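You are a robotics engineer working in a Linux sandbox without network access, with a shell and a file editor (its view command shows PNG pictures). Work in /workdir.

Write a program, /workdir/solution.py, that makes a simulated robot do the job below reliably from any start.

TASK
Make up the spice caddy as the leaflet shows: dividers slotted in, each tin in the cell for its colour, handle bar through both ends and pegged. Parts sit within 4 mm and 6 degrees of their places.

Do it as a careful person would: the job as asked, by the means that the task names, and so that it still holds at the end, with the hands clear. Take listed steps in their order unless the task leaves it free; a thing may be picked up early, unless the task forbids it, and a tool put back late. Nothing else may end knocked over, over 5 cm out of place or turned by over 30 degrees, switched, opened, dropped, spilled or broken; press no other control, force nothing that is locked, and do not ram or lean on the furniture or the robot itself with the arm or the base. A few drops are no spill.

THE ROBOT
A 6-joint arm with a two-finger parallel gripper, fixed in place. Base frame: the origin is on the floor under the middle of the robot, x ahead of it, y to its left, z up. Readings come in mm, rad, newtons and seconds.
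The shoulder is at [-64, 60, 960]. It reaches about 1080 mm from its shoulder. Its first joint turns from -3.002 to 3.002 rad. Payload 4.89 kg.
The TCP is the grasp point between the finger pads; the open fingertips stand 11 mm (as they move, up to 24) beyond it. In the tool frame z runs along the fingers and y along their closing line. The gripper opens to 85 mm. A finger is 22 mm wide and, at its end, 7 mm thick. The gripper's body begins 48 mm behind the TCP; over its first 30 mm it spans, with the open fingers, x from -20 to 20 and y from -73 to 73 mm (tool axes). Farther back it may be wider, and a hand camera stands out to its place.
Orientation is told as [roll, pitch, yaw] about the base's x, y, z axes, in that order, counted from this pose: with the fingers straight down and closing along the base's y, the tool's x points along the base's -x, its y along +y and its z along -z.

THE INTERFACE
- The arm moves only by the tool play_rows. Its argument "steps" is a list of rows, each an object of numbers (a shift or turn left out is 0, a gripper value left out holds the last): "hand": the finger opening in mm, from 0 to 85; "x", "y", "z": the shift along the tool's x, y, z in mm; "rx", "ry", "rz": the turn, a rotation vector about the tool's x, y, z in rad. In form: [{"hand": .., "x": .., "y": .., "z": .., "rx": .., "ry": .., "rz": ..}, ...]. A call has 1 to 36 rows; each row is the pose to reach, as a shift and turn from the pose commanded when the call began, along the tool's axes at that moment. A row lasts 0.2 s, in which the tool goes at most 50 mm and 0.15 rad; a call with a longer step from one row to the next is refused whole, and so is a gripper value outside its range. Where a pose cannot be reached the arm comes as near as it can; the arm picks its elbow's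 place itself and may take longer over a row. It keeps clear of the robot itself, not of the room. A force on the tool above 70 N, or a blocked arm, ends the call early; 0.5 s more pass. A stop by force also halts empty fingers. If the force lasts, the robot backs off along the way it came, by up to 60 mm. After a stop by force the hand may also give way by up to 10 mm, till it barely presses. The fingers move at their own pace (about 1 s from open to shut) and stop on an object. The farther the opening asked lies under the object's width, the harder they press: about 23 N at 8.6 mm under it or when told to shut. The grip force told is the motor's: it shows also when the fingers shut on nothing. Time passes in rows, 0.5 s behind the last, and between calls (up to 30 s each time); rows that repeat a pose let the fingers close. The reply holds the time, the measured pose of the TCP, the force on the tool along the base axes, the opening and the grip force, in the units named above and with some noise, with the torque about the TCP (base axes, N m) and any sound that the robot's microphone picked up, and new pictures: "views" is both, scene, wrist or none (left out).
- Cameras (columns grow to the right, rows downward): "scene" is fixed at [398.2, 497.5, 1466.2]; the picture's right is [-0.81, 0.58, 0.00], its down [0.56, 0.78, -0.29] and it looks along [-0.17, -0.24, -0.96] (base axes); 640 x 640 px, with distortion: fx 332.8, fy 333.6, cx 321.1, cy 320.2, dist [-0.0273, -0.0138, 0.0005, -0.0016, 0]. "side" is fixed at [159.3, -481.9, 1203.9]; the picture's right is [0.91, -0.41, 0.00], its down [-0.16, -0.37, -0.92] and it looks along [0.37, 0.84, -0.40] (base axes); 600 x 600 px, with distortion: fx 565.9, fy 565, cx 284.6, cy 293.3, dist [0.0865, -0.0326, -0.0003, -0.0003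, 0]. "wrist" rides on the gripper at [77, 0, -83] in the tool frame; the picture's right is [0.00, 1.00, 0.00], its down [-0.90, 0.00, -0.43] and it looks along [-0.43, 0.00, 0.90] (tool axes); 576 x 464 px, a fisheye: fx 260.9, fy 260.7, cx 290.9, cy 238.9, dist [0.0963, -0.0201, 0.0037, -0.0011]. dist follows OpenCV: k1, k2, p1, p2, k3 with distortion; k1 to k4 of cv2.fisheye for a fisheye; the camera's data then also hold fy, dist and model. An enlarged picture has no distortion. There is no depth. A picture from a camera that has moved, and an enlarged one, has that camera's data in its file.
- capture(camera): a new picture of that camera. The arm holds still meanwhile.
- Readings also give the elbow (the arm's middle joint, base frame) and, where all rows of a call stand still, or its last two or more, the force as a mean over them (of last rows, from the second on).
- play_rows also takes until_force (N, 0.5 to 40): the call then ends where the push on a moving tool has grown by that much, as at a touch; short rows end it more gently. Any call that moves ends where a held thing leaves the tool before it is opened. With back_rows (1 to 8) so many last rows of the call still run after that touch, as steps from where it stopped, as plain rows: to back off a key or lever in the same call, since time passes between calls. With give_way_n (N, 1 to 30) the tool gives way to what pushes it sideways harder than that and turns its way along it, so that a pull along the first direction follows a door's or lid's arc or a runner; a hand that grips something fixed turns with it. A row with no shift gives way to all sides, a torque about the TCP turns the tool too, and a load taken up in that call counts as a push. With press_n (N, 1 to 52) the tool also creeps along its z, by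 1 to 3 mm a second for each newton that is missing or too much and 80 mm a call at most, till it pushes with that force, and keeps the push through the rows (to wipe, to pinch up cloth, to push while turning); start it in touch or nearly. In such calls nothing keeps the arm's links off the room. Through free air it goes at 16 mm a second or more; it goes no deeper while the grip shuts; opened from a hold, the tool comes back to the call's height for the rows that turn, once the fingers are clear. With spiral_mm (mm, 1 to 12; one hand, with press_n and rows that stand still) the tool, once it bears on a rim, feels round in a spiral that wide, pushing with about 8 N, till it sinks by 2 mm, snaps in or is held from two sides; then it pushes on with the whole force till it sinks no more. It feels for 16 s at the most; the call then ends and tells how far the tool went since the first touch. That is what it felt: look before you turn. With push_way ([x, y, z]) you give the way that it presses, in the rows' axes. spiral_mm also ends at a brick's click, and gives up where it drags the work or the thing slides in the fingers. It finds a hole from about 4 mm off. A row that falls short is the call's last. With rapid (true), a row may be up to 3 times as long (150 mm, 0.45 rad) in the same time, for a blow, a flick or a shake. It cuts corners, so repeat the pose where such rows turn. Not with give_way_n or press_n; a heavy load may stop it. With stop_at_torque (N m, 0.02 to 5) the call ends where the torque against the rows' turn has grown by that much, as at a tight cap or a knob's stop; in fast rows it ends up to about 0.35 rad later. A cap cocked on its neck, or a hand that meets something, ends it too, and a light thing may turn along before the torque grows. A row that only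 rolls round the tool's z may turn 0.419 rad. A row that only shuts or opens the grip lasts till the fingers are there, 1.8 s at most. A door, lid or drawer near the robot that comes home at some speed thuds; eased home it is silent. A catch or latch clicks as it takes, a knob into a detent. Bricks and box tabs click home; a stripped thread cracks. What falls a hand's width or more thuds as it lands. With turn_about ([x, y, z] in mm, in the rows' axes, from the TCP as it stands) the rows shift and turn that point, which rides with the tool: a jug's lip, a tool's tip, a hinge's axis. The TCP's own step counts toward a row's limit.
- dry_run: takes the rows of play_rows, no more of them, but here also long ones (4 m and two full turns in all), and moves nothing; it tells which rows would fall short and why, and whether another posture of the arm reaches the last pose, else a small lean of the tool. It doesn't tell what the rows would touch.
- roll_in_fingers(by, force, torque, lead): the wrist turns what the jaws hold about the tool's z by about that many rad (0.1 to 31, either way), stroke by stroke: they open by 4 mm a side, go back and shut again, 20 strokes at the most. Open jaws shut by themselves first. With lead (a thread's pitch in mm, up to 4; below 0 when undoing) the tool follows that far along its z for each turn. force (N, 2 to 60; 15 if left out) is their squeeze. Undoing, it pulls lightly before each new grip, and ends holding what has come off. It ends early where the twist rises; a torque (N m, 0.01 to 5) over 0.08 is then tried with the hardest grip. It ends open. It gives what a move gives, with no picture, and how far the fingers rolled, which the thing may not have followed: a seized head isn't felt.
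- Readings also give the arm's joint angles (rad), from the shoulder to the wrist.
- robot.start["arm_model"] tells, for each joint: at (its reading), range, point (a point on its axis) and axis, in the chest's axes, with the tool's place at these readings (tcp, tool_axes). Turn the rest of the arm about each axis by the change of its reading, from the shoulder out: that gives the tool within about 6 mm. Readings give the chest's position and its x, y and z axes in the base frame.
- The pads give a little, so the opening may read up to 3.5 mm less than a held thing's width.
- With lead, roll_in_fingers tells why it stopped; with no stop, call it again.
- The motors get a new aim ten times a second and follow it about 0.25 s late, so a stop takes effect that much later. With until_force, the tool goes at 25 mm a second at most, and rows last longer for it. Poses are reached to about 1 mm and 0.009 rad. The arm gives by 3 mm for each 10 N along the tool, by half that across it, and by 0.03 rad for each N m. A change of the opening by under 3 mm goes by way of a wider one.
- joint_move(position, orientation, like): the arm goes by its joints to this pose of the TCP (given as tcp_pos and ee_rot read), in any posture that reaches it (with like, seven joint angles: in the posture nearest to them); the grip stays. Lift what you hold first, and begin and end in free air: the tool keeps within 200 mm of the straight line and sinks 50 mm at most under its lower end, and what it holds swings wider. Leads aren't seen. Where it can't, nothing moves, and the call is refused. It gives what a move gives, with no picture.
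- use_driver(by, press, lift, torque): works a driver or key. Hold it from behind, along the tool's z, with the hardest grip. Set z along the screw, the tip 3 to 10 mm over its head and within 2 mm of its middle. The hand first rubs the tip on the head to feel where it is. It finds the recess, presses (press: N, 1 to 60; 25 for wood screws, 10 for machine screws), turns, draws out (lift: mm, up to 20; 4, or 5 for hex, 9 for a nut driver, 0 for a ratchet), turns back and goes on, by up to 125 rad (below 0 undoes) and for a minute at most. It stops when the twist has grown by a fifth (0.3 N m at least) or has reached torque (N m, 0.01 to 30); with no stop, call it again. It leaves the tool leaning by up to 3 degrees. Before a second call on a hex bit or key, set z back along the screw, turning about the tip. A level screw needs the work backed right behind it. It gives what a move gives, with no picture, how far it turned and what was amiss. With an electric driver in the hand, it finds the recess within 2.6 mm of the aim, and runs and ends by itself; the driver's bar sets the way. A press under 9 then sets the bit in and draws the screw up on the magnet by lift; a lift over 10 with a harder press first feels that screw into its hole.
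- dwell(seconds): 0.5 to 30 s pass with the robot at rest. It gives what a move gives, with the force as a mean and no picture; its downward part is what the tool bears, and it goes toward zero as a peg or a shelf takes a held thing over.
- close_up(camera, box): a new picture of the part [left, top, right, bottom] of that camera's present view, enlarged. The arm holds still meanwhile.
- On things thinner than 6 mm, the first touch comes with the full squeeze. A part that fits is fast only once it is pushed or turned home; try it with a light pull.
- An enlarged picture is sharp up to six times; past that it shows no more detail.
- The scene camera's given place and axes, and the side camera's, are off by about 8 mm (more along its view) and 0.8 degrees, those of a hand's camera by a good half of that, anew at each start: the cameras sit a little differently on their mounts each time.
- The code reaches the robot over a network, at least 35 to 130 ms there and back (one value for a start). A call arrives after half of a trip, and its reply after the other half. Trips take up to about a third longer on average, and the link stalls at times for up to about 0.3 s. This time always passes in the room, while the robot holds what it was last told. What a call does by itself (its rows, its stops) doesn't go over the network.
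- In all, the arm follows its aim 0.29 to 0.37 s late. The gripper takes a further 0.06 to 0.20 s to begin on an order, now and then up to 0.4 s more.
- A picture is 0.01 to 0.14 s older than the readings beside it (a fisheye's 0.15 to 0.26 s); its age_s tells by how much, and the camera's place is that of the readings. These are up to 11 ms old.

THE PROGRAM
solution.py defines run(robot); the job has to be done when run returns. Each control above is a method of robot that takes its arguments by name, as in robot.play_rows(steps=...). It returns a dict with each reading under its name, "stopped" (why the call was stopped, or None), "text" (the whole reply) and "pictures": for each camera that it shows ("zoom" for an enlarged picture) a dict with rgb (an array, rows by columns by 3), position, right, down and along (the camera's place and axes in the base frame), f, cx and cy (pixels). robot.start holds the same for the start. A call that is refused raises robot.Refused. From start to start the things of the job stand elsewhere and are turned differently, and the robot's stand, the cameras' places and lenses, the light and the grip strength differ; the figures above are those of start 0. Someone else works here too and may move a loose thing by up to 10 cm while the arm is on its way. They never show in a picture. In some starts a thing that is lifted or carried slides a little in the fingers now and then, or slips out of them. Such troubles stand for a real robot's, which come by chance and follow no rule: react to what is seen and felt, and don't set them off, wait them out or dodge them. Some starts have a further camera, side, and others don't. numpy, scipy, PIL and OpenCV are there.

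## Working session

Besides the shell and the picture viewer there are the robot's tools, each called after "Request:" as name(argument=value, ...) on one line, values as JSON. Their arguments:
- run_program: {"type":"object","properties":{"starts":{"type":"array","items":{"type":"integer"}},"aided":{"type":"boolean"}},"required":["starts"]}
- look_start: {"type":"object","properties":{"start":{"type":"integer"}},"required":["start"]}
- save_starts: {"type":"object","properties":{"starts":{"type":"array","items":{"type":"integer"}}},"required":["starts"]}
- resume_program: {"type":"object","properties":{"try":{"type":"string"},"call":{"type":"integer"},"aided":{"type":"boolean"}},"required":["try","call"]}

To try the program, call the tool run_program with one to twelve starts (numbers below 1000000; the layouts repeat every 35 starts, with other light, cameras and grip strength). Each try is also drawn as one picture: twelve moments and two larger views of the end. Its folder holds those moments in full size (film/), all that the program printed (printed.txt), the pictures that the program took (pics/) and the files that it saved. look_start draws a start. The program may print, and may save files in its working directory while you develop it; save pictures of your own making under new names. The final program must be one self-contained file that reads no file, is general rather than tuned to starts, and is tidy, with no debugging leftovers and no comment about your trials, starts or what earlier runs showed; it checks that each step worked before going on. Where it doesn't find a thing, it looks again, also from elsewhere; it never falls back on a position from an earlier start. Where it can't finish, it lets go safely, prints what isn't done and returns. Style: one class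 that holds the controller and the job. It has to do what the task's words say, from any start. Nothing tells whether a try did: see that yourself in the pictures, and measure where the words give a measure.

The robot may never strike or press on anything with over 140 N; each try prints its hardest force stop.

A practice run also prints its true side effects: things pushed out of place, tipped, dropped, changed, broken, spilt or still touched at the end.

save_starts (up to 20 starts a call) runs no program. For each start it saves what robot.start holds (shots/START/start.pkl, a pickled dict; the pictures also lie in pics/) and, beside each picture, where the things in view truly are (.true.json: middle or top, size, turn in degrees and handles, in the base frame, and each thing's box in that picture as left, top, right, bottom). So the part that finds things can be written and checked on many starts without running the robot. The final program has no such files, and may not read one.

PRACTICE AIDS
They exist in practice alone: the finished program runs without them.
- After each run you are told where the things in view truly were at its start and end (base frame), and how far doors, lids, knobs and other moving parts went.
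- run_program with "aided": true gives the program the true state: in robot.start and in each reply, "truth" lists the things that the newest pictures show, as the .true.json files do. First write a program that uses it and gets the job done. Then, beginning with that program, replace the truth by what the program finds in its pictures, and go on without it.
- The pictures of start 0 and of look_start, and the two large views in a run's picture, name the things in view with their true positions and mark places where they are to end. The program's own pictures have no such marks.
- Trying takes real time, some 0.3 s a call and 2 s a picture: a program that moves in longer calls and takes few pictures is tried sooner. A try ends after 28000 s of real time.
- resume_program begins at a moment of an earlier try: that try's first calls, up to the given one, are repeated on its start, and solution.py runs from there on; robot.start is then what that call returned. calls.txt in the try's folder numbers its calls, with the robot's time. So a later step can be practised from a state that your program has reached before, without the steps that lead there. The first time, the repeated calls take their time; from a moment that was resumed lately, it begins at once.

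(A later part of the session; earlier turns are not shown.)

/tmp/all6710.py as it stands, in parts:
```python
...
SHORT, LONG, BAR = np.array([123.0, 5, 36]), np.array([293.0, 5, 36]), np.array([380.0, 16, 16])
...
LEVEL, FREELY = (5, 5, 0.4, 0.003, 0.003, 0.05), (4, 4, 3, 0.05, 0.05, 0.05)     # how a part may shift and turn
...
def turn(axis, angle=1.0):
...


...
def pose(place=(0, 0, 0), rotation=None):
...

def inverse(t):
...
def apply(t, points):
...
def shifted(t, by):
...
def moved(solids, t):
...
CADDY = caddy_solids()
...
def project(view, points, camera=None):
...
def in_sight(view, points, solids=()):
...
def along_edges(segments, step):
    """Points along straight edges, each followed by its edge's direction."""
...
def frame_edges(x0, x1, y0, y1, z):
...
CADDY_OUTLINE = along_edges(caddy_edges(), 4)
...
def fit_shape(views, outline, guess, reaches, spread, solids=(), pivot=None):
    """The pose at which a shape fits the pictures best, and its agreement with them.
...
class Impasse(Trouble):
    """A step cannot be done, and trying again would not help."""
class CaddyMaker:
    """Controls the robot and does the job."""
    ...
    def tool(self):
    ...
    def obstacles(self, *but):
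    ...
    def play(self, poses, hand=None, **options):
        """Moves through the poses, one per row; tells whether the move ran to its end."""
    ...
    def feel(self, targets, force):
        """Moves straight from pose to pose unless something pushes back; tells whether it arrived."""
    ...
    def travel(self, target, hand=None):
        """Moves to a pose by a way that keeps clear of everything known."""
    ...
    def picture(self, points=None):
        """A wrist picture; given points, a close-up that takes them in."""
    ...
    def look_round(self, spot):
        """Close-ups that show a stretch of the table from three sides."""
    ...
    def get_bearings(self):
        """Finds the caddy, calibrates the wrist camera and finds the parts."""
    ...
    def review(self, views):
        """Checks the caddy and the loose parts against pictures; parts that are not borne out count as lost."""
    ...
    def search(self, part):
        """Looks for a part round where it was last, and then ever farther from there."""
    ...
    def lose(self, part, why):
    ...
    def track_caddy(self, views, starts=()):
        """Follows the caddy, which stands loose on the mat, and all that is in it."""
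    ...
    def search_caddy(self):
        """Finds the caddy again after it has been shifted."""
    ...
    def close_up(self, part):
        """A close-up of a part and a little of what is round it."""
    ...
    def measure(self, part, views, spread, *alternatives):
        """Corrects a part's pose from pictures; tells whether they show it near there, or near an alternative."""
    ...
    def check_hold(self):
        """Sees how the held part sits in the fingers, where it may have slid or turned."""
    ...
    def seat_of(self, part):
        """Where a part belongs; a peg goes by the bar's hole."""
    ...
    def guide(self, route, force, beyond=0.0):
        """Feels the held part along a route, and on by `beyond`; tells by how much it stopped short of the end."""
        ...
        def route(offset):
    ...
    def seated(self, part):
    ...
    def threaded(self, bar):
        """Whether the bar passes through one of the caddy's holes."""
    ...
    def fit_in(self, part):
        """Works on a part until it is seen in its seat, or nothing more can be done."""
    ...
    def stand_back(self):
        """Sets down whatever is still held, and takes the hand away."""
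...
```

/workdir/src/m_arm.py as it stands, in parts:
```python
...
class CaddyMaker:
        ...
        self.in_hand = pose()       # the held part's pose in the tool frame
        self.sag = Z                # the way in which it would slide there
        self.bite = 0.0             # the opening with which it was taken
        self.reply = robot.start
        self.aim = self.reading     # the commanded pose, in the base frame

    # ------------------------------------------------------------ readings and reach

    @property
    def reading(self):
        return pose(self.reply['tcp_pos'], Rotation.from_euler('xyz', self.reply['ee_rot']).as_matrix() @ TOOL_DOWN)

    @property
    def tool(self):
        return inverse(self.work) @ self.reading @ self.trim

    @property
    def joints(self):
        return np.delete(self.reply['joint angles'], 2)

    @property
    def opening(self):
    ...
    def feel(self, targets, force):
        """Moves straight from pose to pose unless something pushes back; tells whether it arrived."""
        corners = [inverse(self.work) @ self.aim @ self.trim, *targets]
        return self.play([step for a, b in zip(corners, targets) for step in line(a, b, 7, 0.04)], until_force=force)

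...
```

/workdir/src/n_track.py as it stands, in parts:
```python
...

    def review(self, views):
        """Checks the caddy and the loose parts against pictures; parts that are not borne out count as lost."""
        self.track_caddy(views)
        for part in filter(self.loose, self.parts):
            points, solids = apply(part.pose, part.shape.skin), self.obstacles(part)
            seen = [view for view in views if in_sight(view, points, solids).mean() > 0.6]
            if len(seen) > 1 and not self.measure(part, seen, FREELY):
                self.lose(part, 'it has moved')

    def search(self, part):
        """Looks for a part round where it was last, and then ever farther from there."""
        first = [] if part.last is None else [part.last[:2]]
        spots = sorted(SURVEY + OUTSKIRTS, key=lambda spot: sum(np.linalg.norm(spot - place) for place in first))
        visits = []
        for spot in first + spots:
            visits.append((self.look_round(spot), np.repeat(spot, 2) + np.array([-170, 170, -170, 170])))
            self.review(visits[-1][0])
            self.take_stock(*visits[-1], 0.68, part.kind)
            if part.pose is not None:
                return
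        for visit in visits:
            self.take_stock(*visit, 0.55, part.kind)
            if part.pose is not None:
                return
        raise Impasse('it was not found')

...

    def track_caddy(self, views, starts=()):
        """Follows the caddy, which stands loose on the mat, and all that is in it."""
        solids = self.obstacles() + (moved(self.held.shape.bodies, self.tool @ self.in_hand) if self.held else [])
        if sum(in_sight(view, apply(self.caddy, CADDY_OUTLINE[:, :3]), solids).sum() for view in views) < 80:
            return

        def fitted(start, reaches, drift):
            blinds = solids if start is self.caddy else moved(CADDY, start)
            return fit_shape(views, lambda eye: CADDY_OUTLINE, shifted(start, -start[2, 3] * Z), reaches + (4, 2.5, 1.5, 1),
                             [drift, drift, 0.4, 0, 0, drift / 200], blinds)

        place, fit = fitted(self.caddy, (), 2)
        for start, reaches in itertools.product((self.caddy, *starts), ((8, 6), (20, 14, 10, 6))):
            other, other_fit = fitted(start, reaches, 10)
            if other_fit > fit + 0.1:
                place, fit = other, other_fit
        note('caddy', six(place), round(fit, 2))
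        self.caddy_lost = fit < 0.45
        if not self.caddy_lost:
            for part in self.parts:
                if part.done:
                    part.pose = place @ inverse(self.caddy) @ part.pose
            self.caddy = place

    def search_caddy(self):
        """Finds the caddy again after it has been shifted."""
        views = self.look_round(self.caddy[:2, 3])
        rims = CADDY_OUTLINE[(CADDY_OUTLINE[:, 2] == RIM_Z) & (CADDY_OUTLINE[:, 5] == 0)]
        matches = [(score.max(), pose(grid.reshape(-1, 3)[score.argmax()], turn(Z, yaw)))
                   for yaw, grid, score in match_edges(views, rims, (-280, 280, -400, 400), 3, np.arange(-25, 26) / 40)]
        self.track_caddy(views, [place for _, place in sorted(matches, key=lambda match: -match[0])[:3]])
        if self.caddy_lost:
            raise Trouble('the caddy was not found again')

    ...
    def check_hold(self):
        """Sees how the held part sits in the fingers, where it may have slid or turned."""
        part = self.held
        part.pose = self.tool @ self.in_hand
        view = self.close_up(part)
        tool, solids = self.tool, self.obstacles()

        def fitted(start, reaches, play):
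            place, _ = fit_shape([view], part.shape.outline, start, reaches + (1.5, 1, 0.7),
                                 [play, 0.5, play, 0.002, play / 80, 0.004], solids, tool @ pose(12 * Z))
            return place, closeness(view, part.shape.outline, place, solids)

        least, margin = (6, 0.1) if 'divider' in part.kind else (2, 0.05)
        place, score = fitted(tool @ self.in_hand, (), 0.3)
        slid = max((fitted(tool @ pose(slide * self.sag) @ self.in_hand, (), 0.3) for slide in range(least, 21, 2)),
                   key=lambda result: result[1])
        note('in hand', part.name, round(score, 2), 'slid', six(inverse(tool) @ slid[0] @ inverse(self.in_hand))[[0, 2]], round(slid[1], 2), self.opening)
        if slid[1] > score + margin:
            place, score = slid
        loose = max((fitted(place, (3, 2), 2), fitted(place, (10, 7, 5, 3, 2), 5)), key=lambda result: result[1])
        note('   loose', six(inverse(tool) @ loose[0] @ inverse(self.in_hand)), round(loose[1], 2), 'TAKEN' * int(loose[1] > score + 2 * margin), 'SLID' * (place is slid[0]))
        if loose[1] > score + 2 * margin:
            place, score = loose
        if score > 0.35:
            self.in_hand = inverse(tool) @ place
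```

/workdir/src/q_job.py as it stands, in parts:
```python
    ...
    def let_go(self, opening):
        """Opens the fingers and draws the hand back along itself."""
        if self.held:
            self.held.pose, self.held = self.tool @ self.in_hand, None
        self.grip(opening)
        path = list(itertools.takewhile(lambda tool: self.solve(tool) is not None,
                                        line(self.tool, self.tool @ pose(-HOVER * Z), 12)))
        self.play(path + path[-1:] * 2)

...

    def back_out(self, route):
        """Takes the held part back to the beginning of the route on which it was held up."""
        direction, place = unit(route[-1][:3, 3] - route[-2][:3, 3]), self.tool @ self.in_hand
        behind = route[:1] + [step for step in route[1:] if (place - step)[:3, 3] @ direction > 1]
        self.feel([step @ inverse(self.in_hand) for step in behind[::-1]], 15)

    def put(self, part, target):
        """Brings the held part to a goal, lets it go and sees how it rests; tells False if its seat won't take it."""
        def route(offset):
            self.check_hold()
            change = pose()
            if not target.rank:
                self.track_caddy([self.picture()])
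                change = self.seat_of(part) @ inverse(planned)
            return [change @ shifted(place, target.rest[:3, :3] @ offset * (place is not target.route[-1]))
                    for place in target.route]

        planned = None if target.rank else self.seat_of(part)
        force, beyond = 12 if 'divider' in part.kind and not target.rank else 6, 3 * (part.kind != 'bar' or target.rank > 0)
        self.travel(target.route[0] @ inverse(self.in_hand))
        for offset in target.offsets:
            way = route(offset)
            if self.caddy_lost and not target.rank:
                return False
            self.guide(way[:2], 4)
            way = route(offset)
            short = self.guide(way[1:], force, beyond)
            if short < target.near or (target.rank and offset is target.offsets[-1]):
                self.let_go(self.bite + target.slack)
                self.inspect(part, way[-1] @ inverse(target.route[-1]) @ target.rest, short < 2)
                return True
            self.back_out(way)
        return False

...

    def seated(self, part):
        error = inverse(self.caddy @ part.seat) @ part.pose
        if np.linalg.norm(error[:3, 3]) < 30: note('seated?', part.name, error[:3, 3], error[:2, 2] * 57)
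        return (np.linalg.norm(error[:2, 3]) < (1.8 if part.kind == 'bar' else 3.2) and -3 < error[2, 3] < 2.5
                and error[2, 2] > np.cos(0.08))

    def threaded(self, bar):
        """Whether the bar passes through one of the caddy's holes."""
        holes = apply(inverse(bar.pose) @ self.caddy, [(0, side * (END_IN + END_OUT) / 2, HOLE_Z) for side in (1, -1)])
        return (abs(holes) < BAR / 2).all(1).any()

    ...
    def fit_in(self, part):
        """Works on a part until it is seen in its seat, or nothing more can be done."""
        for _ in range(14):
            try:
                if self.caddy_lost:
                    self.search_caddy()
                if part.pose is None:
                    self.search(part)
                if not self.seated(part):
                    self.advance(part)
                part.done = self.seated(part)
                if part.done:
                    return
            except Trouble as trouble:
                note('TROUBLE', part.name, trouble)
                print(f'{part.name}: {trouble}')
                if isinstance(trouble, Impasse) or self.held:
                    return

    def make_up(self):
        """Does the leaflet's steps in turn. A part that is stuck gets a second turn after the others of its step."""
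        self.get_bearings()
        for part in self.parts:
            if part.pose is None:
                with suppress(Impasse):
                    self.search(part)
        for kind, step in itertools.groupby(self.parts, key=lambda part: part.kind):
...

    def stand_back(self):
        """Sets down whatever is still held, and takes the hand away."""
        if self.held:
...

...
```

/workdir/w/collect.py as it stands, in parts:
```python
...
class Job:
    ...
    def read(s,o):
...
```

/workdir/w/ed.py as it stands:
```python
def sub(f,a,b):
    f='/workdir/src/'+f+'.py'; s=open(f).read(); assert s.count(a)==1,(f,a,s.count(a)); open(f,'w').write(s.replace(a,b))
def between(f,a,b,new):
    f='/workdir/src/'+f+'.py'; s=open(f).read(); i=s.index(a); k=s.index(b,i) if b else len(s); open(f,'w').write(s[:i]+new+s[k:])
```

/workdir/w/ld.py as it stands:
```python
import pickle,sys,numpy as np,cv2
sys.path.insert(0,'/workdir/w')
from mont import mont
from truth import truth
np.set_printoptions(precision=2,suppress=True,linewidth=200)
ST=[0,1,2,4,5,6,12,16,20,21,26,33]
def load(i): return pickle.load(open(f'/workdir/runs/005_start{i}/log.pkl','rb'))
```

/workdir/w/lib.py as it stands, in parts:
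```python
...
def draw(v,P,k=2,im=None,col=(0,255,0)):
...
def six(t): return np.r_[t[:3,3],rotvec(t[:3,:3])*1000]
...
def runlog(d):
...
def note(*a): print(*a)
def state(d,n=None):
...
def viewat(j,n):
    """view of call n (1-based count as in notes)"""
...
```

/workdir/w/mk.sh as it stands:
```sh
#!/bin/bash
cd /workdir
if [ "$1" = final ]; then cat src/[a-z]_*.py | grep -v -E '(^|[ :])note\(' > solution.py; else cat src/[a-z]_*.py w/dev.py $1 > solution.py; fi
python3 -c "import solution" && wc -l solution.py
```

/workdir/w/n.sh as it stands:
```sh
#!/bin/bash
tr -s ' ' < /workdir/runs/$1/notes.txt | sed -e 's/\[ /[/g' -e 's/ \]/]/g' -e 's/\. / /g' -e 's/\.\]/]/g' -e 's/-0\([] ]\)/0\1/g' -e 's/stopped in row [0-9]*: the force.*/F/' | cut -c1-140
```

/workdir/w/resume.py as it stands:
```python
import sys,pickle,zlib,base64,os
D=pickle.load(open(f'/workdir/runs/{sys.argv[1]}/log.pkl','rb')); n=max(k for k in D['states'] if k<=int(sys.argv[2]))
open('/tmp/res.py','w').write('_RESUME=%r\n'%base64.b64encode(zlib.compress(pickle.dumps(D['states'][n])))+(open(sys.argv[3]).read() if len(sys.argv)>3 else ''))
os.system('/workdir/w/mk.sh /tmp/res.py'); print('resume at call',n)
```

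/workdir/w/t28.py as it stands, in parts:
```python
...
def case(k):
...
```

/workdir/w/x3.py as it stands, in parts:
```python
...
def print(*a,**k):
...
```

View /tmp/a.png

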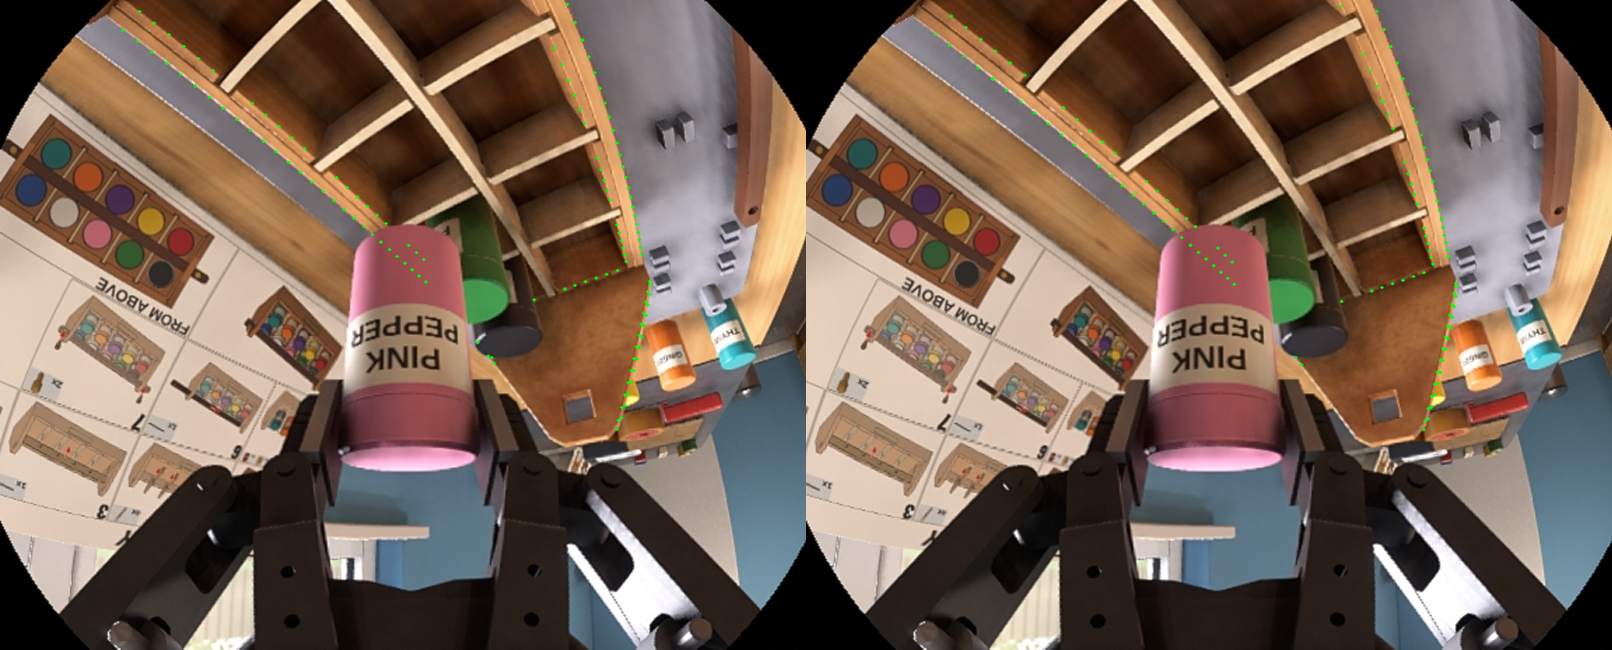

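```bash
cd /workdir/w; cat > e.py <<'E'
from ed import *
between('n_track','    def track_caddy(','    def search_caddy(','''    def track_caddy(self, views, starts=()):
        """Follows the caddy, which stands loose on the mat, and all that is in it."""
        tops = [apply(part.seat, edge) for part in self.parts if part.done and part.kind == 'short divider'
                for edge in frame_edges(-SHORT[0] / 2, SHORT[0] / 2, -2.5, 2.5, 18)]
        outline = np.vstack([CADDY_OUTLINE, along_edges(tops, 4)])
        solids = self.obstacles() + (moved(self.held.shape.bodies, self.tool @ self.in_hand) if self.held else [])
        if sum(in_sight(view, apply(self.caddy, outline[:, :3]), solids).sum() for view in views) < 80:
            return

        def fitted(start, reaches, drift):
            blinds = solids if start is self.caddy else moved(CADDY, start)
            return fit_shape(views, lambda eye: outline, shifted(start, -start[2, 3] * Z), reaches + (2.5, 1.5, 1),
                             [drift, drift, 0.4, 0, 0, drift / 250], blinds)

        place, fit = fitted(self.caddy, (), 0.3)
        for start, reaches in itertools.product((self.caddy, *starts), ((4,), (8, 6, 4), (20, 14, 10, 6, 4))):
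            other, other_fit = fitted(start, reaches, reaches[0] / 2)
            if other_fit > fit + 0.08:
                place, fit = other, other_fit
        note('caddy', six(place), round(fit, 2))
        self.caddy_lost = fit < 0.45
        if not self.caddy_lost:
            for part in self.parts:
                if part.done:
                    part.pose = place @ inverse(self.caddy) @ part.pose
            self.caddy = place

''')
between('n_track','    def review(','    def search(','''    def review(self, views, parts):
        """Checks the caddy and some parts against pictures; parts that are not borne out count as lost."""
        self.track_caddy(views)
        for part in parts:
            points, solids = apply(part.pose, part.shape.skin), self.obstacles(part)
            seen = [view for view in views if in_sight(view, points, solids).mean() > (0.15 if part.done else 0.6)]
            if len(seen) > 1 and not self.measure(part, seen, FREELY):
                self.lose(part, 'it has moved')

''')
sub('n_track',"self.review(visits[-1][0])","self.review(visits[-1][0], filter(self.loose, self.parts))")
between('q_job','    def make_up(','    def stand_back(','''    def check_work(self, parts):
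        """Looks at the caddy from all sides to see whether parts have stayed in their seats."""
        views = [view for side in (1, -1) for view in self.look_round(apply(self.caddy, 90 * side * Y)[:2])]
        self.review(views, [part for part in parts if part.done])
        for part in parts:
            part.done = part.done and self.seated(part, 3.2)

    def make_up(self):
        """Does the leaflet's steps in turn. What is stuck or disturbed gets another turn before the next step."""
        self.get_bearings()
        for part in self.parts:
            if part.pose is None:
                with suppress(Impasse):
                    self.search(part)
        due = []
        for kind, step in itertools.groupby(self.parts, key=lambda part: part.kind):
            due += step
            for _ in range(3):
                for part in due:
                    if not part.done:
                        self.fit_in(part)
                self.check_work([part for part in due if part.kind == kind or 'divider' not in part.kind])
                if all(part.done for part in due):
                    break
            else:
                raise Impasse(f'the step with the {kind} could not be finished')

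''')
sub('q_job',"""                if isinstance(trouble, Impasse) or self.held:
                    return
""","""                if self.held:
                    raise
                if isinstance(trouble, Impasse):
                    return
""")
between('q_job','    def seated(','    def threaded(','''    def seated(self, part, leeway=None):
        error = inverse(self.caddy @ part.seat) @ part.pose
        if np.linalg.norm(error[:3, 3]) < 30: note('seated?', part.name, error[:3, 3], error[:2, 2] * 57)
        leeway = leeway or {'bar': 1.8, 'tin': 2.6}.get(part.kind, 3.2)
        return np.linalg.norm(error[:2, 3]) < leeway and -3 < error[2, 3] < 2.5 and error[2, 2] > np.cos(0.08)

''')
E
python3 e.py; cat > t30.py <<'E'
from lib import *
import lib
N=[]; lib.note=lambda *a:N.append(a)
for s in (73,83,85):
    d=f'024_start{s}'; D=runlog(d); A=[]; c=pose()
    for n,(name,kw,o) in enumerate(D['log'],1):
        if name=='capture' and n>52:
            j=state(d,n); j.held=next(p for p in j.parts if not p.done); j.reply=[x[2] for x in D['log'][:n] if 'tcp_pos' in x[2]][-1]; j.in_hand=pose((0,0,900)); j.caddy=c
            j.track_caddy([viewat(j,n)]); c=j.caddy; A.append([*six(c)[[0,1,5]],N[-1][-1]*10])
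    A=np.array(A); print(s,np.median(A,0),A.std(0),A.min(0),A.max(0))
E
python3 t30.py
```

```text
73 [0.  0.1 1.  8.4] [0.4 0.4 0.9 0.8] [-0.8 -1.  -1.   5.6] [0.5 0.8 2.6 9.3]
83 [ 0.  -0.1  0.1  8.2] [0.2 0.3 0.9 0.7] [-0.3 -0.6 -1.5  7.2] [0.6 0.4 2.2 9.5]
85 [-0.2 -0.2  1.3  8.6] [0.3 0.8 1.  0.5] [-0.6 -1.8 -0.   7.2] [0.7 0.7 5.2 9.4]
```

```bash
cd /workdir/w; sed -i 's/for s in (73,83,85)/for s in (85,)/; s/A=np.array(A); print.*/print(np.array(A)[:,1])/' t30.py; python3 t30.py | tr -s ' '; ./n.sh 024_start85 | grep -E 'calib'; ./n.sh 024_start85 | grep -A40 'plan handle' | grep -v loose | cut -c1-90 | head -32
```

```text
[-0.1 0. -0.3 -0.1 0.2 0. 0.1 0.2 -0.2 -0.2 0.1 -0.1 0. 0.1 -0. 0.1 0.1 -0. 0.2 0.2 -0. 0.3 0.1 0.1 -0.1 0. -0. -0.2 -0.1 -0.2 -0.2 -0.2 0.3 0.7 -0.3 -0.9 -1.1 -1.5 -1.5
 -1.6 -1.4 -1.7 -1.7 -1.8 -1.7 -1.7 -1.6 -1.8 -1.6 -1.7 -1.6 -1.7 -1.7 -1.7 -1.5 -1.8 -1.6 -1.7]
[51] calib [659.4 229.4 748.6 -0.5 0.7 -0.1] [-2 5.6 -1.1 3.4 16.1 0.4] 0.89
[350] plan handle bar 1.4 hold [24 0 18.8 0 0 0] 32 to 0 [-0.4 152.6 140.5]
[352] measure handle bar [-0.1 0 -0.2] [0.2 0 0.4] 0.95 1
[354] grasp handle bar [-0.2 -0.2 -0.6 -0.2 2.1 0.2] 16.0 [-0.1 -0.3 -0.4]
[357] in hand handle bar 0.81 slid [0 1.9] 0.82 16.0
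[359] guide [0.2 0.1 0.5 -3.9 3.5 -0.3] [-0.3 -0.6 0] True
[360] in hand handle bar 0.82 slid [0 1.9] 0.82 16.0
[362] guide [-0.1 -0.3 0 -3.7 2.4 0] [0.5 0.1 -0.7] True
[365] measure handle bar [0.6 0 -0.1] [-3.8 0 1.4] 0.89 1
[365] draw 152.9923708266543 0.12992206539759651
[367] measure handle bar [-0.1 0.7 0] [0.2 0 0.1] 0.89 1
[369] grasp handle bar [-0.4 -0.2 0.1 -4.4 -0.3 1.8] 16.1 [-0.3 0.5 0.1]
[370] guide [0.1 0 0.8 2.4 -4.7 0.7] [0.5 0.8 1.8] True
[373] measure handle bar [0.1 0.5 0] [2.9 0.3 -0.7] 0.87 1
[373] seated? handle bar [0.6 -0.1 0.8] [-0.4 -0.2]
[373] plan right peg 6.2 hold [-4 0 19.3 0 0 0] 30 to 0 [-0.4 -170.3 156.5]
[375] measure right peg [0.1 0.1 0.1] [0.1 0.6 0.8] 0.75 1
[377] grasp right peg [-0.2 0.8 0 0.1 -0.8 -6.5] 14.2 [-0.3 0.1 0]
[380] in hand right peg 0.56 slid [-0.3 1.8] 0.42 14.2
[381] caddy [0.4 0.6 -0.2 0 0 -2.5] 0.94
[382] guide [0.4 0 -0.4 0.8 2.5 5.4] [0.9 0.3 0.5] True
[383] in hand right peg 0.56 slid [-0.2 1.9] 0.42 14.2
[384] caddy [0.5 1 -0.1 0 0 -2.1] 0.93
[385] guide [0 0 -0.8 0.8 3.1 5] [-0.2 -0.2 0.7] False
[388] measure right peg [-0.3 -0.2 0.1] [-0.7 0.3 0] 0.83 1
[388] seated? right peg [-0.2 0.4 0.1] [0 0]
[388] plan left peg 7.2 hold [4 0 19.3 0 0 0] 30 to 0 [0.9 172.1 155.9]
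[390] measure left peg [-0.3 -0.1 0] [-0.2 0.4 -0.3] 0.86 1
[392] grasp left peg [0.8 0.6 -0.4 -4.3 0.8 2.2] 13.9 [0.7 0.7 0]
[396] lose left peg it slipped out of the fingers
[396] TROUBLE left peg it slipped out of the fingers
[396] search left peg [-48.2 393.9 221.2]
[402] caddy [2.1 -0.2 0.1 0 0 14.5] 0.7
```

```bash
cd /workdir/w; cat > e.py <<'E'
from ed import *
sub('n_track',"        place, fit = fitted(self.caddy, (), 0.3)\n","""        place, fit = fitted(self.caddy, (), 0.3 if len(views) > 1 or 'divider' in self.held.kind else 0)
""")
E
python3 e.py; cat > retry.py <<'E'
import sys,re,glob
for d in sorted(glob.glob(f'/workdir/runs/{sys.argv[1]}*')):
    T=open(d+'/notes.txt').read(); out=[]
    for b in T.split('] plan ')[1:]:
        n=len(re.findall('in hand',b))//2
        if n>1: out.append((re.match(r'[a-z ]*',b)[0],n,re.search(r'\[(\d+)\]',b)[1]))
    print(d[-8:],out)
E
python3 retry.py 024; ./n.sh 024_start85 | sed -n '/^.402. caddy/,$p' | grep -E -v 'loose|caddy|lose|measure [^l]' | cut -c1-100 | head -60
```

```text
_start73 []
_start74 [('right peg ', 2, '422')]
_start78 []
_start79 [('right peg ', 6, '356')]
_start81 []
_start83 []
_start84 [('right peg ', 2, '344')]
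_start85 [('left peg ', 6, '417'), ('left peg ', 6, '480')]
_start87 []
_start88 []
[402] found left peg [-123.1 481.9 -2.4] [0.8 -0.7 0] 0.92 0.11 1
[402] plan left peg 22.0 hold [-19.3 0 0 0 -1570.8 0] 30 to 2 [-160 0 7]
[404] measure left peg [0.1 0.4 0.1] [0 0.1 10.1] 0.92 1
[406] grasp left peg [0.8 -0.1 -1.1 -2.3 -3.3 0.3] 13.7 [0.1 0.5 0.2]
[409] in hand left peg 0.68 slid [-0.3 1.7] 0.53 13.7
[410] guide [0.4 -0.7 -0.8 3 1.5 0] [-0.2 -0.1 0.1] True
[411] in hand left peg 0.68 slid [0.3 2.1] 0.52 13.7
[412] guide [-0.2 -0.9 -0.6 2.6 -0.6 0.4] [1.3 0 1.5] False
[415] measure left peg [-0.6 0.7 0.3] [-0.4 0 4.8] 0.87 1
[415] plan left peg 18.6 hold [-17.6 0 13.4 0 -620.8 0] 30 to 0 [-0.3 170.9 156.1]
[417] measure left peg [0.1 -0.2 0.1] [0.2 0 -4] 0.86 1
[419] grasp left peg [0.6 -0.6 0.7 -0.9 1.7 2.3] 13.6 [-0.4 0.9 0.5]
[422] in hand left peg 0.62 slid [-1.5 1.2] 0.58 13.6
[424] guide [-0.2 -0.3 -0.3 -1.8 -5.2 -0.1] [-0.8 0 -0.1] True
[425] in hand left peg 0.67 slid [-1.5 1.3] 0.54 13.6
[427] guide [0.3 0.1 24 -1.9 -8.3 -6] [0.7 -0.1 0.4] False
[428] guide [0.4 0.1 23.7 -3.5 2.7 1.9] [0.8 0.6 -0.1] False
[430] in hand left peg 0.58 slid [-3.2 2.3] 0.59 13.6
[432] guide [-0.4 0.2 0.4 -1.2 1 1.6] [-1.4 -0.4 -0.5] True
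[433] in hand left peg 0.65 slid [-3 2.5] 0.56 13.6
[435] guide [-0.1 0.2 23.8 -2.3 0.9 -3] [0.9 1.1 1.1] False
[436] guide [-0.3 -0.1 23.2 -2.3 0.9 -3] [-0.2 0.2 -0.9] False
[438] in hand left peg 0.52 slid [-4.9 3.5] 0.57 13.6
[440] guide [0.9 -0.2 0.1 -1.9 -2.3 -2] [-0.6 -0.6 -0.4] True
[441] in hand left peg 0.71 slid [-1.3 1.4] 0.57 13.6
[443] guide [-0.6 2.3 24.5 0.8 0.9 -3.9] [0.6 0.9 0.5] False
[444] guide [-0.6 2 24.5 -0.9 -1.1 -3] [-0.4 -0.7 1.2] False
[446] in hand left peg 0.66 slid [-1.3 1.4] 0.59 13.6
[448] guide [-0.3 0 -0.7 0.2 -3 -1.4] [0.7 0.1 0] True
[449] in hand left peg 0.71 slid [-1.3 1.4] 0.59 13.6
[451] guide [-0.1 -1.8 24.7 -1.2 -1.2 4] [0.5 0 0.8] False
[452] guide [-0.1 -1.9 24 -1.2 -0.2 4] [0 0 -1.8] False
[454] in hand left peg 0.56 slid [-4.6 3.7] 0.57 13.6
[456] guide [-0.4 0.5 0 -0.6 -1.1 -2.1] [-0.4 0.6 0.4] True
[457] in hand left peg 0.68 slid [-1.4 1.3] 0.57 13.6
[459] guide [1.7 -0.7 24.5 0.9 -3.7 -2.6] [0.2 -0.2 2] False
[460] guide [1.4 -0.5 24.3 -0.8 -1.7 -3.7] [-0.2 0.2 0.6] False
[462] in hand left peg 0.58 slid [-1.5 1.2] 0.59 13.6
[464] guide [-0.2 0.1 -0.1 -0.8 -2.5 -1.3] [0 0.7 0.4] True
[465] in hand left peg 0.63 slid [-1.4 1.3] 0.58 13.6
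[467] guide [-1.7 0.3 24.3 0.7 -3.1 -2.2] [0.4 -0.2 1.3] False
[468] guide [-1.7 0.1 24.3 -1 -5.1 -3.2] [-0.5 -0.2 0.9] False
[472] TROUBLE left peg it slipped out of the fingers
[472] search left peg [-156.2 -0.5 85.6]
[478] found left peg [-148.7 -17.2 6.8] [-0.1 1 0] 0.81 0.06 1
[478] plan left peg 20.2 hold [-17.6 0 13.4 0 -620.8 0] 30 to 0 [-0.1 171 155.9]
[480] measure left peg [0.1 0.3 0.2] [-0.3 0 -9] 0.87 1
[482] grasp left peg [0 -0.2 0.1 -4.3 0.6 1.5] 13.8 [0.2 -0.1 -0.4]
[486] in hand left peg 0.52 slid [-1.5 1.2] 0.56 13.4
[488] guide [-0.3 0.1 0.5 0.4 -2.4 -2.1] [-0.3 -0.3 0.4] True
[489] in hand left peg 0.69 slid [-1.3 1.3] 0.54 13.4
[491] guide [0.1 0.3 24.4 0.5 -1.4 -3.4] [0 -0.6 0.8] False
[492] guide [0 0.3 24.2 0.5 -1.4 -3.4] [0.3 0.5 0.4] False
[494] in hand left peg 0.63 slid [-1.4 1.2] 0.57 13.4
[496] guide [0.6 -0.1 0.3 0.8 -1.6 -2.1] [0.9 -0.1 -0.7] True
[497] in hand left peg 0.7 slid [-1.3 1.3] 0.57 13.4
[499] guide [-0.6 0.6 24.3 0.5 -1.3 -3.4] [-0.7 0.5 -0.1] False
[500] guide [-0.8 0.2 23.5 0.5 -1.3 -3.4] [-0.4 -0.9 0.1] False
[502] in hand left peg 0.52 slid [-1.6 1.1] 0.64 13.4
[504] guide [0.1 -0.4 0.8 1 -1.3 -2.2] [-0.3 0 -0.5] True
```

```bash
cd /workdir/w; cat > t32.py <<'E'
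from lib import *
import re
ims=[]
for s,n0 in ((85,415),(79,354),(74,420),(84,342)):
    d=f'024_start{s}'; j=state(d,n0); L=j.D['log']
    ns=[n for n in range(n0+3,n0+14) if L[n-1][0]=='capture'][1]
    for n in (ns-1,):
        v=viewat(j,n); b=j.bar; eye=apply(inverse(b.pose),v.pose[:3,3]); P_=apply(b.pose,b.shape.outline(eye)[:,:3])
        im=draw(v,P_,1); C=apply(j.caddy,CADDY_OUTLINE[:,:3]); im=draw(v,C[in_sight(v,C,moved(CADDY,j.caddy))],1,im,(255,0,0))
        ims.append(cv2.resize(im,(420,420)))
    print(s,[l.split(']')[1][7:22] for l in os.popen(f'./n.sh {d}').read().split('\n') if 'guide' in l and 'False' in l and int(l[1:4].strip(']').strip('] '))>n0][-14:])
cv2.imwrite('/tmp/a.png',np.hstack(ims))
E
python3 t32.py
```

```text
85 ['[-1.7 0.3 24.3 ', '[-1.7 0.1 24.3 ', '[0.1 0.3 24.4 0', '[0 0.3 24.2 0.5', '[-0.6 0.6 24.3 ', '[-0.8 0.2 23.5 ', '[0.1 1.8 24.8 -', '[0.1 1.7 24.8 -', '[-0.1 -1.6 24.4', '[-0.2 -1.7 24.1', '[1.6 0 24.3 0.2', '[1.4 -0.2 24.2 ', '[-0.7 0.2 6 -1.', '[-0.6 0.3 6.3 -']
79 ['[0.3 0.2 24.7 4', '[0.2 0.2 24.7 4', '[-0.7 -0.1 24.8', '[-0.6 -0.1 24.8', '[0.4 2 24.4 -4.', '[0.7 1.2 24.6 4', '[-0.1 -1.5 24.7', '[-0.1 -1.5 24.7', '[2 0.2 25.1 1.8', '[2 0.3 25.2 1.8', '[-0.3 0 1 -4.8 ', '[-0.1 -0.9 -0.7']
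74 ['[0.7 0.4 24.7 -', '[0.7 0.4 24.7 -', '[-0.5 -0.1 0.7 ', '[0 0 -0.4 2.7 0']
84 ['[0.5 0.5 24.8 -', '[0.5 0.6 24.7 -', '[-0.1 0.2 0.7 -', '[-0.2 0.3 0.4 -']
```

View /tmp/a.png

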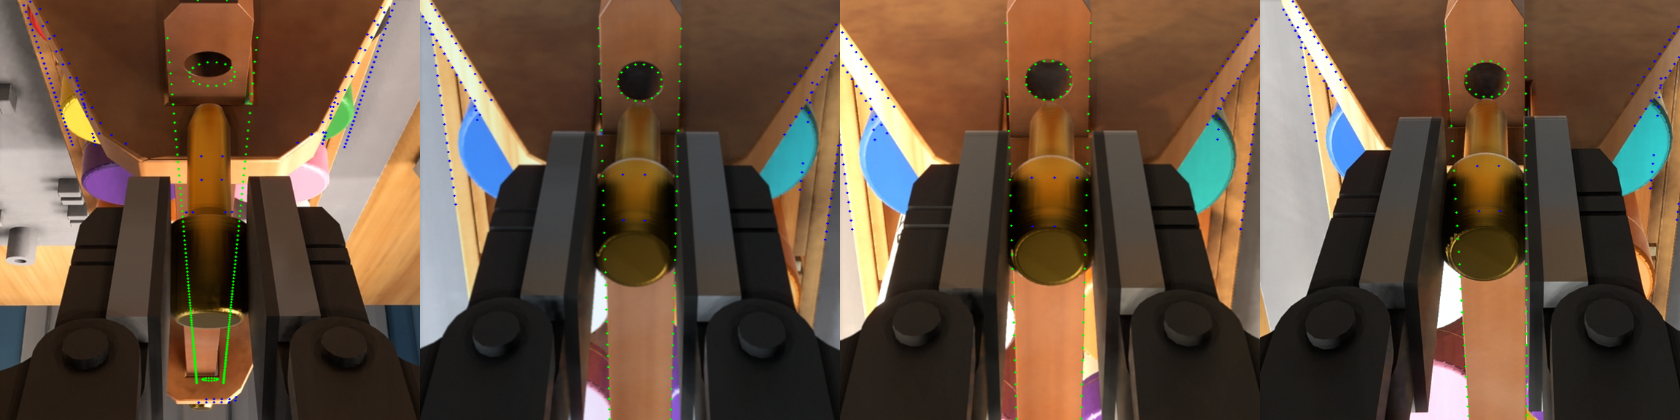

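```bash
cd /workdir/w; cat > x5.py <<'E'
def _put(self,part,target):
    self.travel(target.route[0]@inverse(self.in_hand)); way=target.route
    self.guide(way[:2],4); planned=self.seat_of(part)
    for off in ((0,2.5,0),(2.5,0,0),(0,-2.5,0),(-2,-2,0),(0,1.5,0)):
        self.measure(self.bar,[self.close_up(part)],(2,2,.2,0,0,.002))
        way=[self.seat_of(part)@inverse(planned)@shifted(p,off) for p in target.route]
        short=self.guide(way[1:],3,3)
        if short>12:
            t=self.reply['time']
            self.reply=self.robot.play_rows(steps=[{}]*2,press_n=6,spiral_mm=4,push_way=[float(v) for v in -self.tool[2,:3]]); self.aim=self.reading
            note('spiral',off,six(inverse(way[-1])@self.tool@self.in_hand)[:3],self.force,round(self.reply['time']-t,1))
            note([l for l in self.reply['text'].split('\n') if l.split(':')[0] not in ('time','tcp_pos','ee_rot','force','moment','gripper_width','grip_force','joint angles','elbow','chest position','chest axes','mean force') and 'joints allow' not in l])
        self.feel([shifted(self.tool,(way[1][2,3]-(self.tool@self.in_hand)[2,3])*Z)],15)
    self.measure(self.bar,[self.close_up(part)],(2,2,.2,0,0,.002))
    self.held=None
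    raise KeyError
CaddyMaker.put=_put
def _mu(self): self.fit_in(self.parts[-2])
CaddyMaker.make_up=_mu
E
python3 resume.py 024_start79 355 x5.py
```

```text
1802 solution.py
resume at call 354
```

Request:
resume_program(try="024_start79", call=354)

```text
start 79: the program ran to its end; ended at 789 s after 31 calls; force stops 0; side effects: sc peg1 is still touched; picture: runs/028_start79/film.png
truly, at the start (base frame, mm): short divider middle [580.0, 552.0, 768.0], turned 0.0 degrees; short divider middle [580.0, 598.0, 768.0], turned 0.0 degrees; short divider middle [580.0, 108.0, 768.0], turned 0.0 degrees; short divider middle [580.0, 62.0, 768.0], turned 0.0 degrees; long divider middle [590.0, 330.0, 768.0], turned -90.0 degrees; black spice tin middle [868.0, 660.0, 780.0], turned -17.0 degrees; green spice tin middle [879.0, -5.0, 780.0], turned -32.0 degrees; pink spice tin middle [468.0, 753.0, 762.0], turned 32.0 degrees; white spice tin middle [717.0, 42.0, 790.0], turned 46.0 degrees; blue spice tin middle [760.0, 121.0, 790.0], turned 38.0 degrees; red spice tin middle [478.0, -27.0, 780.0], turned -25.0 degrees; yellow spice tin middle [745.0, 548.0, 790.0], turned -168.0 degrees; purple spice tin middle [792.0, -8.0, 790.0], turned -89.0 degrees; orange spice tin middle [468.0, 626.0, 780.0], turned 24.0 degrees; teal spice tin middle [731.0, 732.0, 780.0], turned -122.0 degrees; handle bar middle [538.0, 330.0, 768.0], turned -90.0 degrees
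truly, at the end (base frame, mm): short divider middle [710.0, 359.0, 786.0], turned 0.0 degrees; short divider middle [710.0, 417.0, 786.0], turned 0.0 degrees; short divider middle [710.0, 243.0, 786.0], turned 0.0 degrees; short divider middle [710.0, 302.0, 786.0], turned 0.0 degrees; long divider middle [710.0, 330.0, 786.0], turned -90.0 degrees; black spice tin middle [741.0, 447.0, 808.0], turned 19.0 degrees; green spice tin middle [740.0, 388.0, 808.0], turned 29.0 degrees; pink spice tin middle [741.0, 330.0, 808.0], turned -9.0 degrees; white spice tin middle [741.0, 272.0, 808.0], turned 101.0 degrees; blue spice tin middle [741.0, 214.0, 808.0], turned 44.0 degrees; red spice tin middle [680.0, 447.0, 808.0], turned 60.0 degrees; yellow spice tin middle [682.0, 388.0, 808.0], turned 138.0 degrees; purple spice tin middle [681.0, 331.0, 808.0], turned -29.0 degrees; orange spice tin middle [681.0, 272.0, 808.0], turned 24.0 degrees; teal spice tin middle [681.0, 212.0, 808.0], turned 142.0 degrees; handle bar middle [710.0, 329.0, 889.0], turned 90.0 degrees
KeyError
calls 31 real 79 cpu 4
[]
```

```bash
cd /workdir/w; tr -s ' ' < ../runs/028_start79/notes.txt | cut -c1-260 | head -40
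```

```text
[0] plan right peg 4.9 hold [-4. 0. 19.3 0. 0. 0. ] 30 to 0 [ -0.9 -171.3 156.2]
[2] measure right peg [-0.4 -0. 0.1] [-0.1 0.6 0.3] 0.76 1
[4] grasp right peg [ 0.3 -0.1 1. -3.5 -1.6 -1.3] 13.7 [-0.1 -0.5 0.2]
[7] guide [-0.5 0. -0.7 0.5 -2.8 2.9] [ 0.3 -0. 0.3] True
[8] measure handle bar [0. 0. 0.] [0. 0. 0.] 0.0 1
[9] guide [ 0.3 -0.2 23.4 -3.5 -4.7 4. ] [ 0.4 -0.1 1.6] False
[10] guide [ 0.3 -0.2 23.4 -3.5 -4.7 4. ] [0.1 0.2 0.7] False
[11] spiral (0, 2.5, 0) [-0.9 0.3 -0.6] [-0.3 -0.2 0.2] 6.6
[11] ['the tool went since the first touch: [-0.3, -1.1, -23.8]', 'stopped in row 2: it sank and bears again, or is held from two sides; the commanded pose is now the measured one']
[13] measure handle bar [0. 0. 0.] [0. 0. 0.] 0.0 1
[14] guide [-0.1 0.4 -0.7 -2. -3. -2.9] [ 0. -0. 0.3] False
[16] measure handle bar [0. 0. 0.] [0. 0. 0.] 0.0 1
[17] guide [-0.1 -0.1 23.4 -4.1 -2.2 -3.2] [-0.7 0.2 1.2] False
[18] guide [-0.1 -0.3 23.4 -4.1 -2.2 -3.2] [ 0.1 -0.5 1. ] False
[19] spiral (0, -2.5, 0) [ 2.8 0.6 -0.8] [ 0.1 -0.1 0.9] 7.2
[19] ['the tool went since the first touch: [-1.2, 2.9, -23.9]', 'stopped in row 2: it sank and bears again, or is held from two sides; the commanded pose is now the measured one']
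[21] measure handle bar [0. 0. 0.] [0. 0. 0.] 0.0 1
[22] guide [ 0.4 -0.4 23.7 -3.6 -4.3 -2. ] [0.4 1. 1.9] False
[23] guide [ 0.4 -0.4 23.7 -3.6 -4.3 -2. ] [0.6 0.5 1.1] False
[24] spiral (-2, -2, 0) [ 0.6 -1.3 -0.4] [ 0.5 -0.4 1.1] 5.6
[24] ['the tool went since the first touch: [1.1, 0.4, -23.8]', 'stopped in row 2: it sank and bears again, or is held from two sides; the commanded pose is now the measured one']
[26] measure handle bar [0. 0. 0.] [0. 0. 0.] 0.0 1
[27] guide [-0.3 -0.5 23.6 0.1 -1.9 -1. ] [-0.3 -0.3 0.2] False
[28] guide [-0.3 -0.5 23.6 0.1 -1.9 -1. ] [0.9 0.6 1.4] False
[29] spiral (0, 1.5, 0) [-1.5 -0.7 -0.4] [0.3 0.3 2.3] 6.0
[29] ['the tool went since the first touch: [0.0, -1.4, -23.9]', 'stopped in row 2: it sank and bears again, or is held from two sides; the commanded pose is now the measured one']
[31] measure handle bar [0. 0. 0.] [0. 0. 0.] 0.0 1
[31] File "solution.py", line 1678, in fit_in
 self.advance(part)
 ~~~~~~~~~~~~^^^^^^
 File "solution.py", line 1758, in _advance
 _ST[len(_LOG)]=_snap(self); return _adv(self,part,*a,**k)
 ~~~~^^^^^^^^^^^^^^^^^^
 File "solution.py", line 1667, in advance
 return self.carry_out(part, plan) if plan else self.make_room(part)
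 ~~~~~~~~~~~~~~^^^^^^^^^^^^
 File "solution.py", line 1598, in carry_out
 if not self.put(part, plan.goal):
 ~~~~~~~~^^^^^^^^^^^^^^^^^
 File "solution.py", line 1799, in _put
```

```bash
cd /workdir/w; cat > e.py <<'E'
from ed import *
sub('q_job','''    def back_out(self, route):''','''    def feel_for_hole(self):
        """Rubs the held peg round on the rim that it bears on until it sinks in; tells how far it sank."""
        before = self.tool
        self.play([self.commanded] * 2, press_n=6, spiral_mm=4, push_way=(-before[2, :3]).tolist())
        note('spiral', (self.tool - before)[:3, 3])
        return (before - self.tool)[2, 3]

    def back_out(self, route):''')
sub('q_job','''            short = self.guide(way[1:], force, beyond)
''','''            short = self.guide(way[1:], force, beyond)
            if part.kind == 'peg' and short > target.near:
                short -= self.feel_for_hole()
''')
sub('q_job','''            self.check_hold()
            change = pose()
            if not target.rank:
                self.track_caddy([self.picture()])
''','''            view, change = self.check_hold(), pose()
            if not target.rank:
                self.track_caddy([self.picture()])
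                if part.kind == 'peg':
                    self.measure(self.bar, [view], (2, 2, 0.2, 0, 0, 0.002))
''')
sub('n_track','''        if score > 0.35:
            self.in_hand = inverse(tool) @ place
''','''        if score > 0.35:
            self.in_hand = inverse(tool) @ place
        return view

''')
sub('m_arm','''    @property
    def joints(self):''','''    @property
    def commanded(self):
        return inverse(self.work) @ self.aim @ self.trim

    @property
    def joints(self):''')
sub('m_arm',"corners = [inverse(self.work) @ self.aim @ self.trim, *targets]","corners = [self.commanded, *targets]")
E
python3 e.py; cat t28.py; time python3 t28.py
```

```text
from lib import *
CASES=[('018_start38',186,(196,198,200),'white',(-117,-320,38)),('020_start21',74,(76,78,80),'divider 2',(-129,-244,14)),('020_start4',74,(76,78,80),'divider 2',(-124,-240,11))]
def case(k):
    d,n,ns,name,c=CASES[k]; j=state(d,n); p=P(j,name); p.pose=None
    V=[viewat(j,n) for n in ns]; c=np.array(c,float); return j,p,V,c,np.repeat(c[:2],2)+[-170,170,-170,170]
if __name__=='__main__':
  for k in range(len(CASES)):
    j,p,V,c,area=case(k); S=j.obstacles(); sh=p.shape; t=time.time()
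    G=free_guesses(V,sh,{p.colour},area,S[len(j.bench):]); print(len(G),round(time.time()-t,1),[i for i,g in enumerate(G) if np.linalg.norm(g[:3,3]-c)<10][:6])
    reaches=sh.detail*np.array([3,2,1.4,1,.6,.4])
    for g in [g for g in G if np.linalg.norm(g[:3,3]-c)<10][:2]:
        pl,f=max((fit_shape(V,sh.outline,s,reaches,[5,5,5,.1,.1,.1],S) for s in (g,g@sh.lookalike)),key=credit); rgb=colour_seen(V,sh.paint,pl,S)
        print('  ',pl[:3,3],pl[:3,2]*10,round(f,2),round(clearance(apply(pl,sh.skin),S),1),rgb*100,round(colour_error(rgb,p.colour),2),[round(v.brightness,2) for v in V])
106 5.6 [0, 2, 3]
   [-117.4 -323.3   39.5] [-8.7 -0.1  4.9] 0.65 3.0 [58.2 57.5 56.7] 0.17 [np.float32(1.0), np.float32(1.0), np.float32(1.0)]
   [-117.3 -323.4   39.2] [-8.8 -0.2  4.8] 0.66 3.0 [57.7 55.7 54.6] 0.15 [np.float32(1.0), np.float32(1.0), np.float32(1.0)]
218 6.0 [92]
   [-128.9 -241.8   15.1] [  0.  -10.    0.1] 0.78 0.6 [61.7 64.1 62.9] 0.34 [np.float32(0.91), np.float32(0.88), np.float32(1.0)]
175 6.3 [0, 1, 134]
   [-123.7 -238.7    9.5] [ 0.  -9.2 -3.8] 0.73 -1.3 [108.1  98.   78.4] 0.11 [np.float32(0.76), np.float32(0.65), np.float32(0.77)]
   [-123.7 -238.7    9.5] [ 0.  -9.2 -3.8] 0.73 -1.3 [108.1  98.   78.4] 0.11 [np.float32(0.76), np.float32(0.65), np.float32(0.77)]
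real	0m19.665s
user	0m16.995s
sys	0m2.837s
```

```bash
cd /workdir/w; cat > t33.py <<'E'
from t28 import *
R=[]
for k in (0,1):
    j,p,V,c,area=case(k); ims=[]
    for v in V:
        u=project(v,c).astype(int); im=np.pad((v.rgb[...,::-1]*255).astype(np.uint8),((150,150),(150,150),(0,0)))[u[1]+30:u[1]+270,u[0]+30:u[0]+270]; ims.append(im)
    R+=ims
cv2.imwrite('/tmp/a.png',np.hstack(R))
E
python3 t33.py
```

```text
(no output)
```

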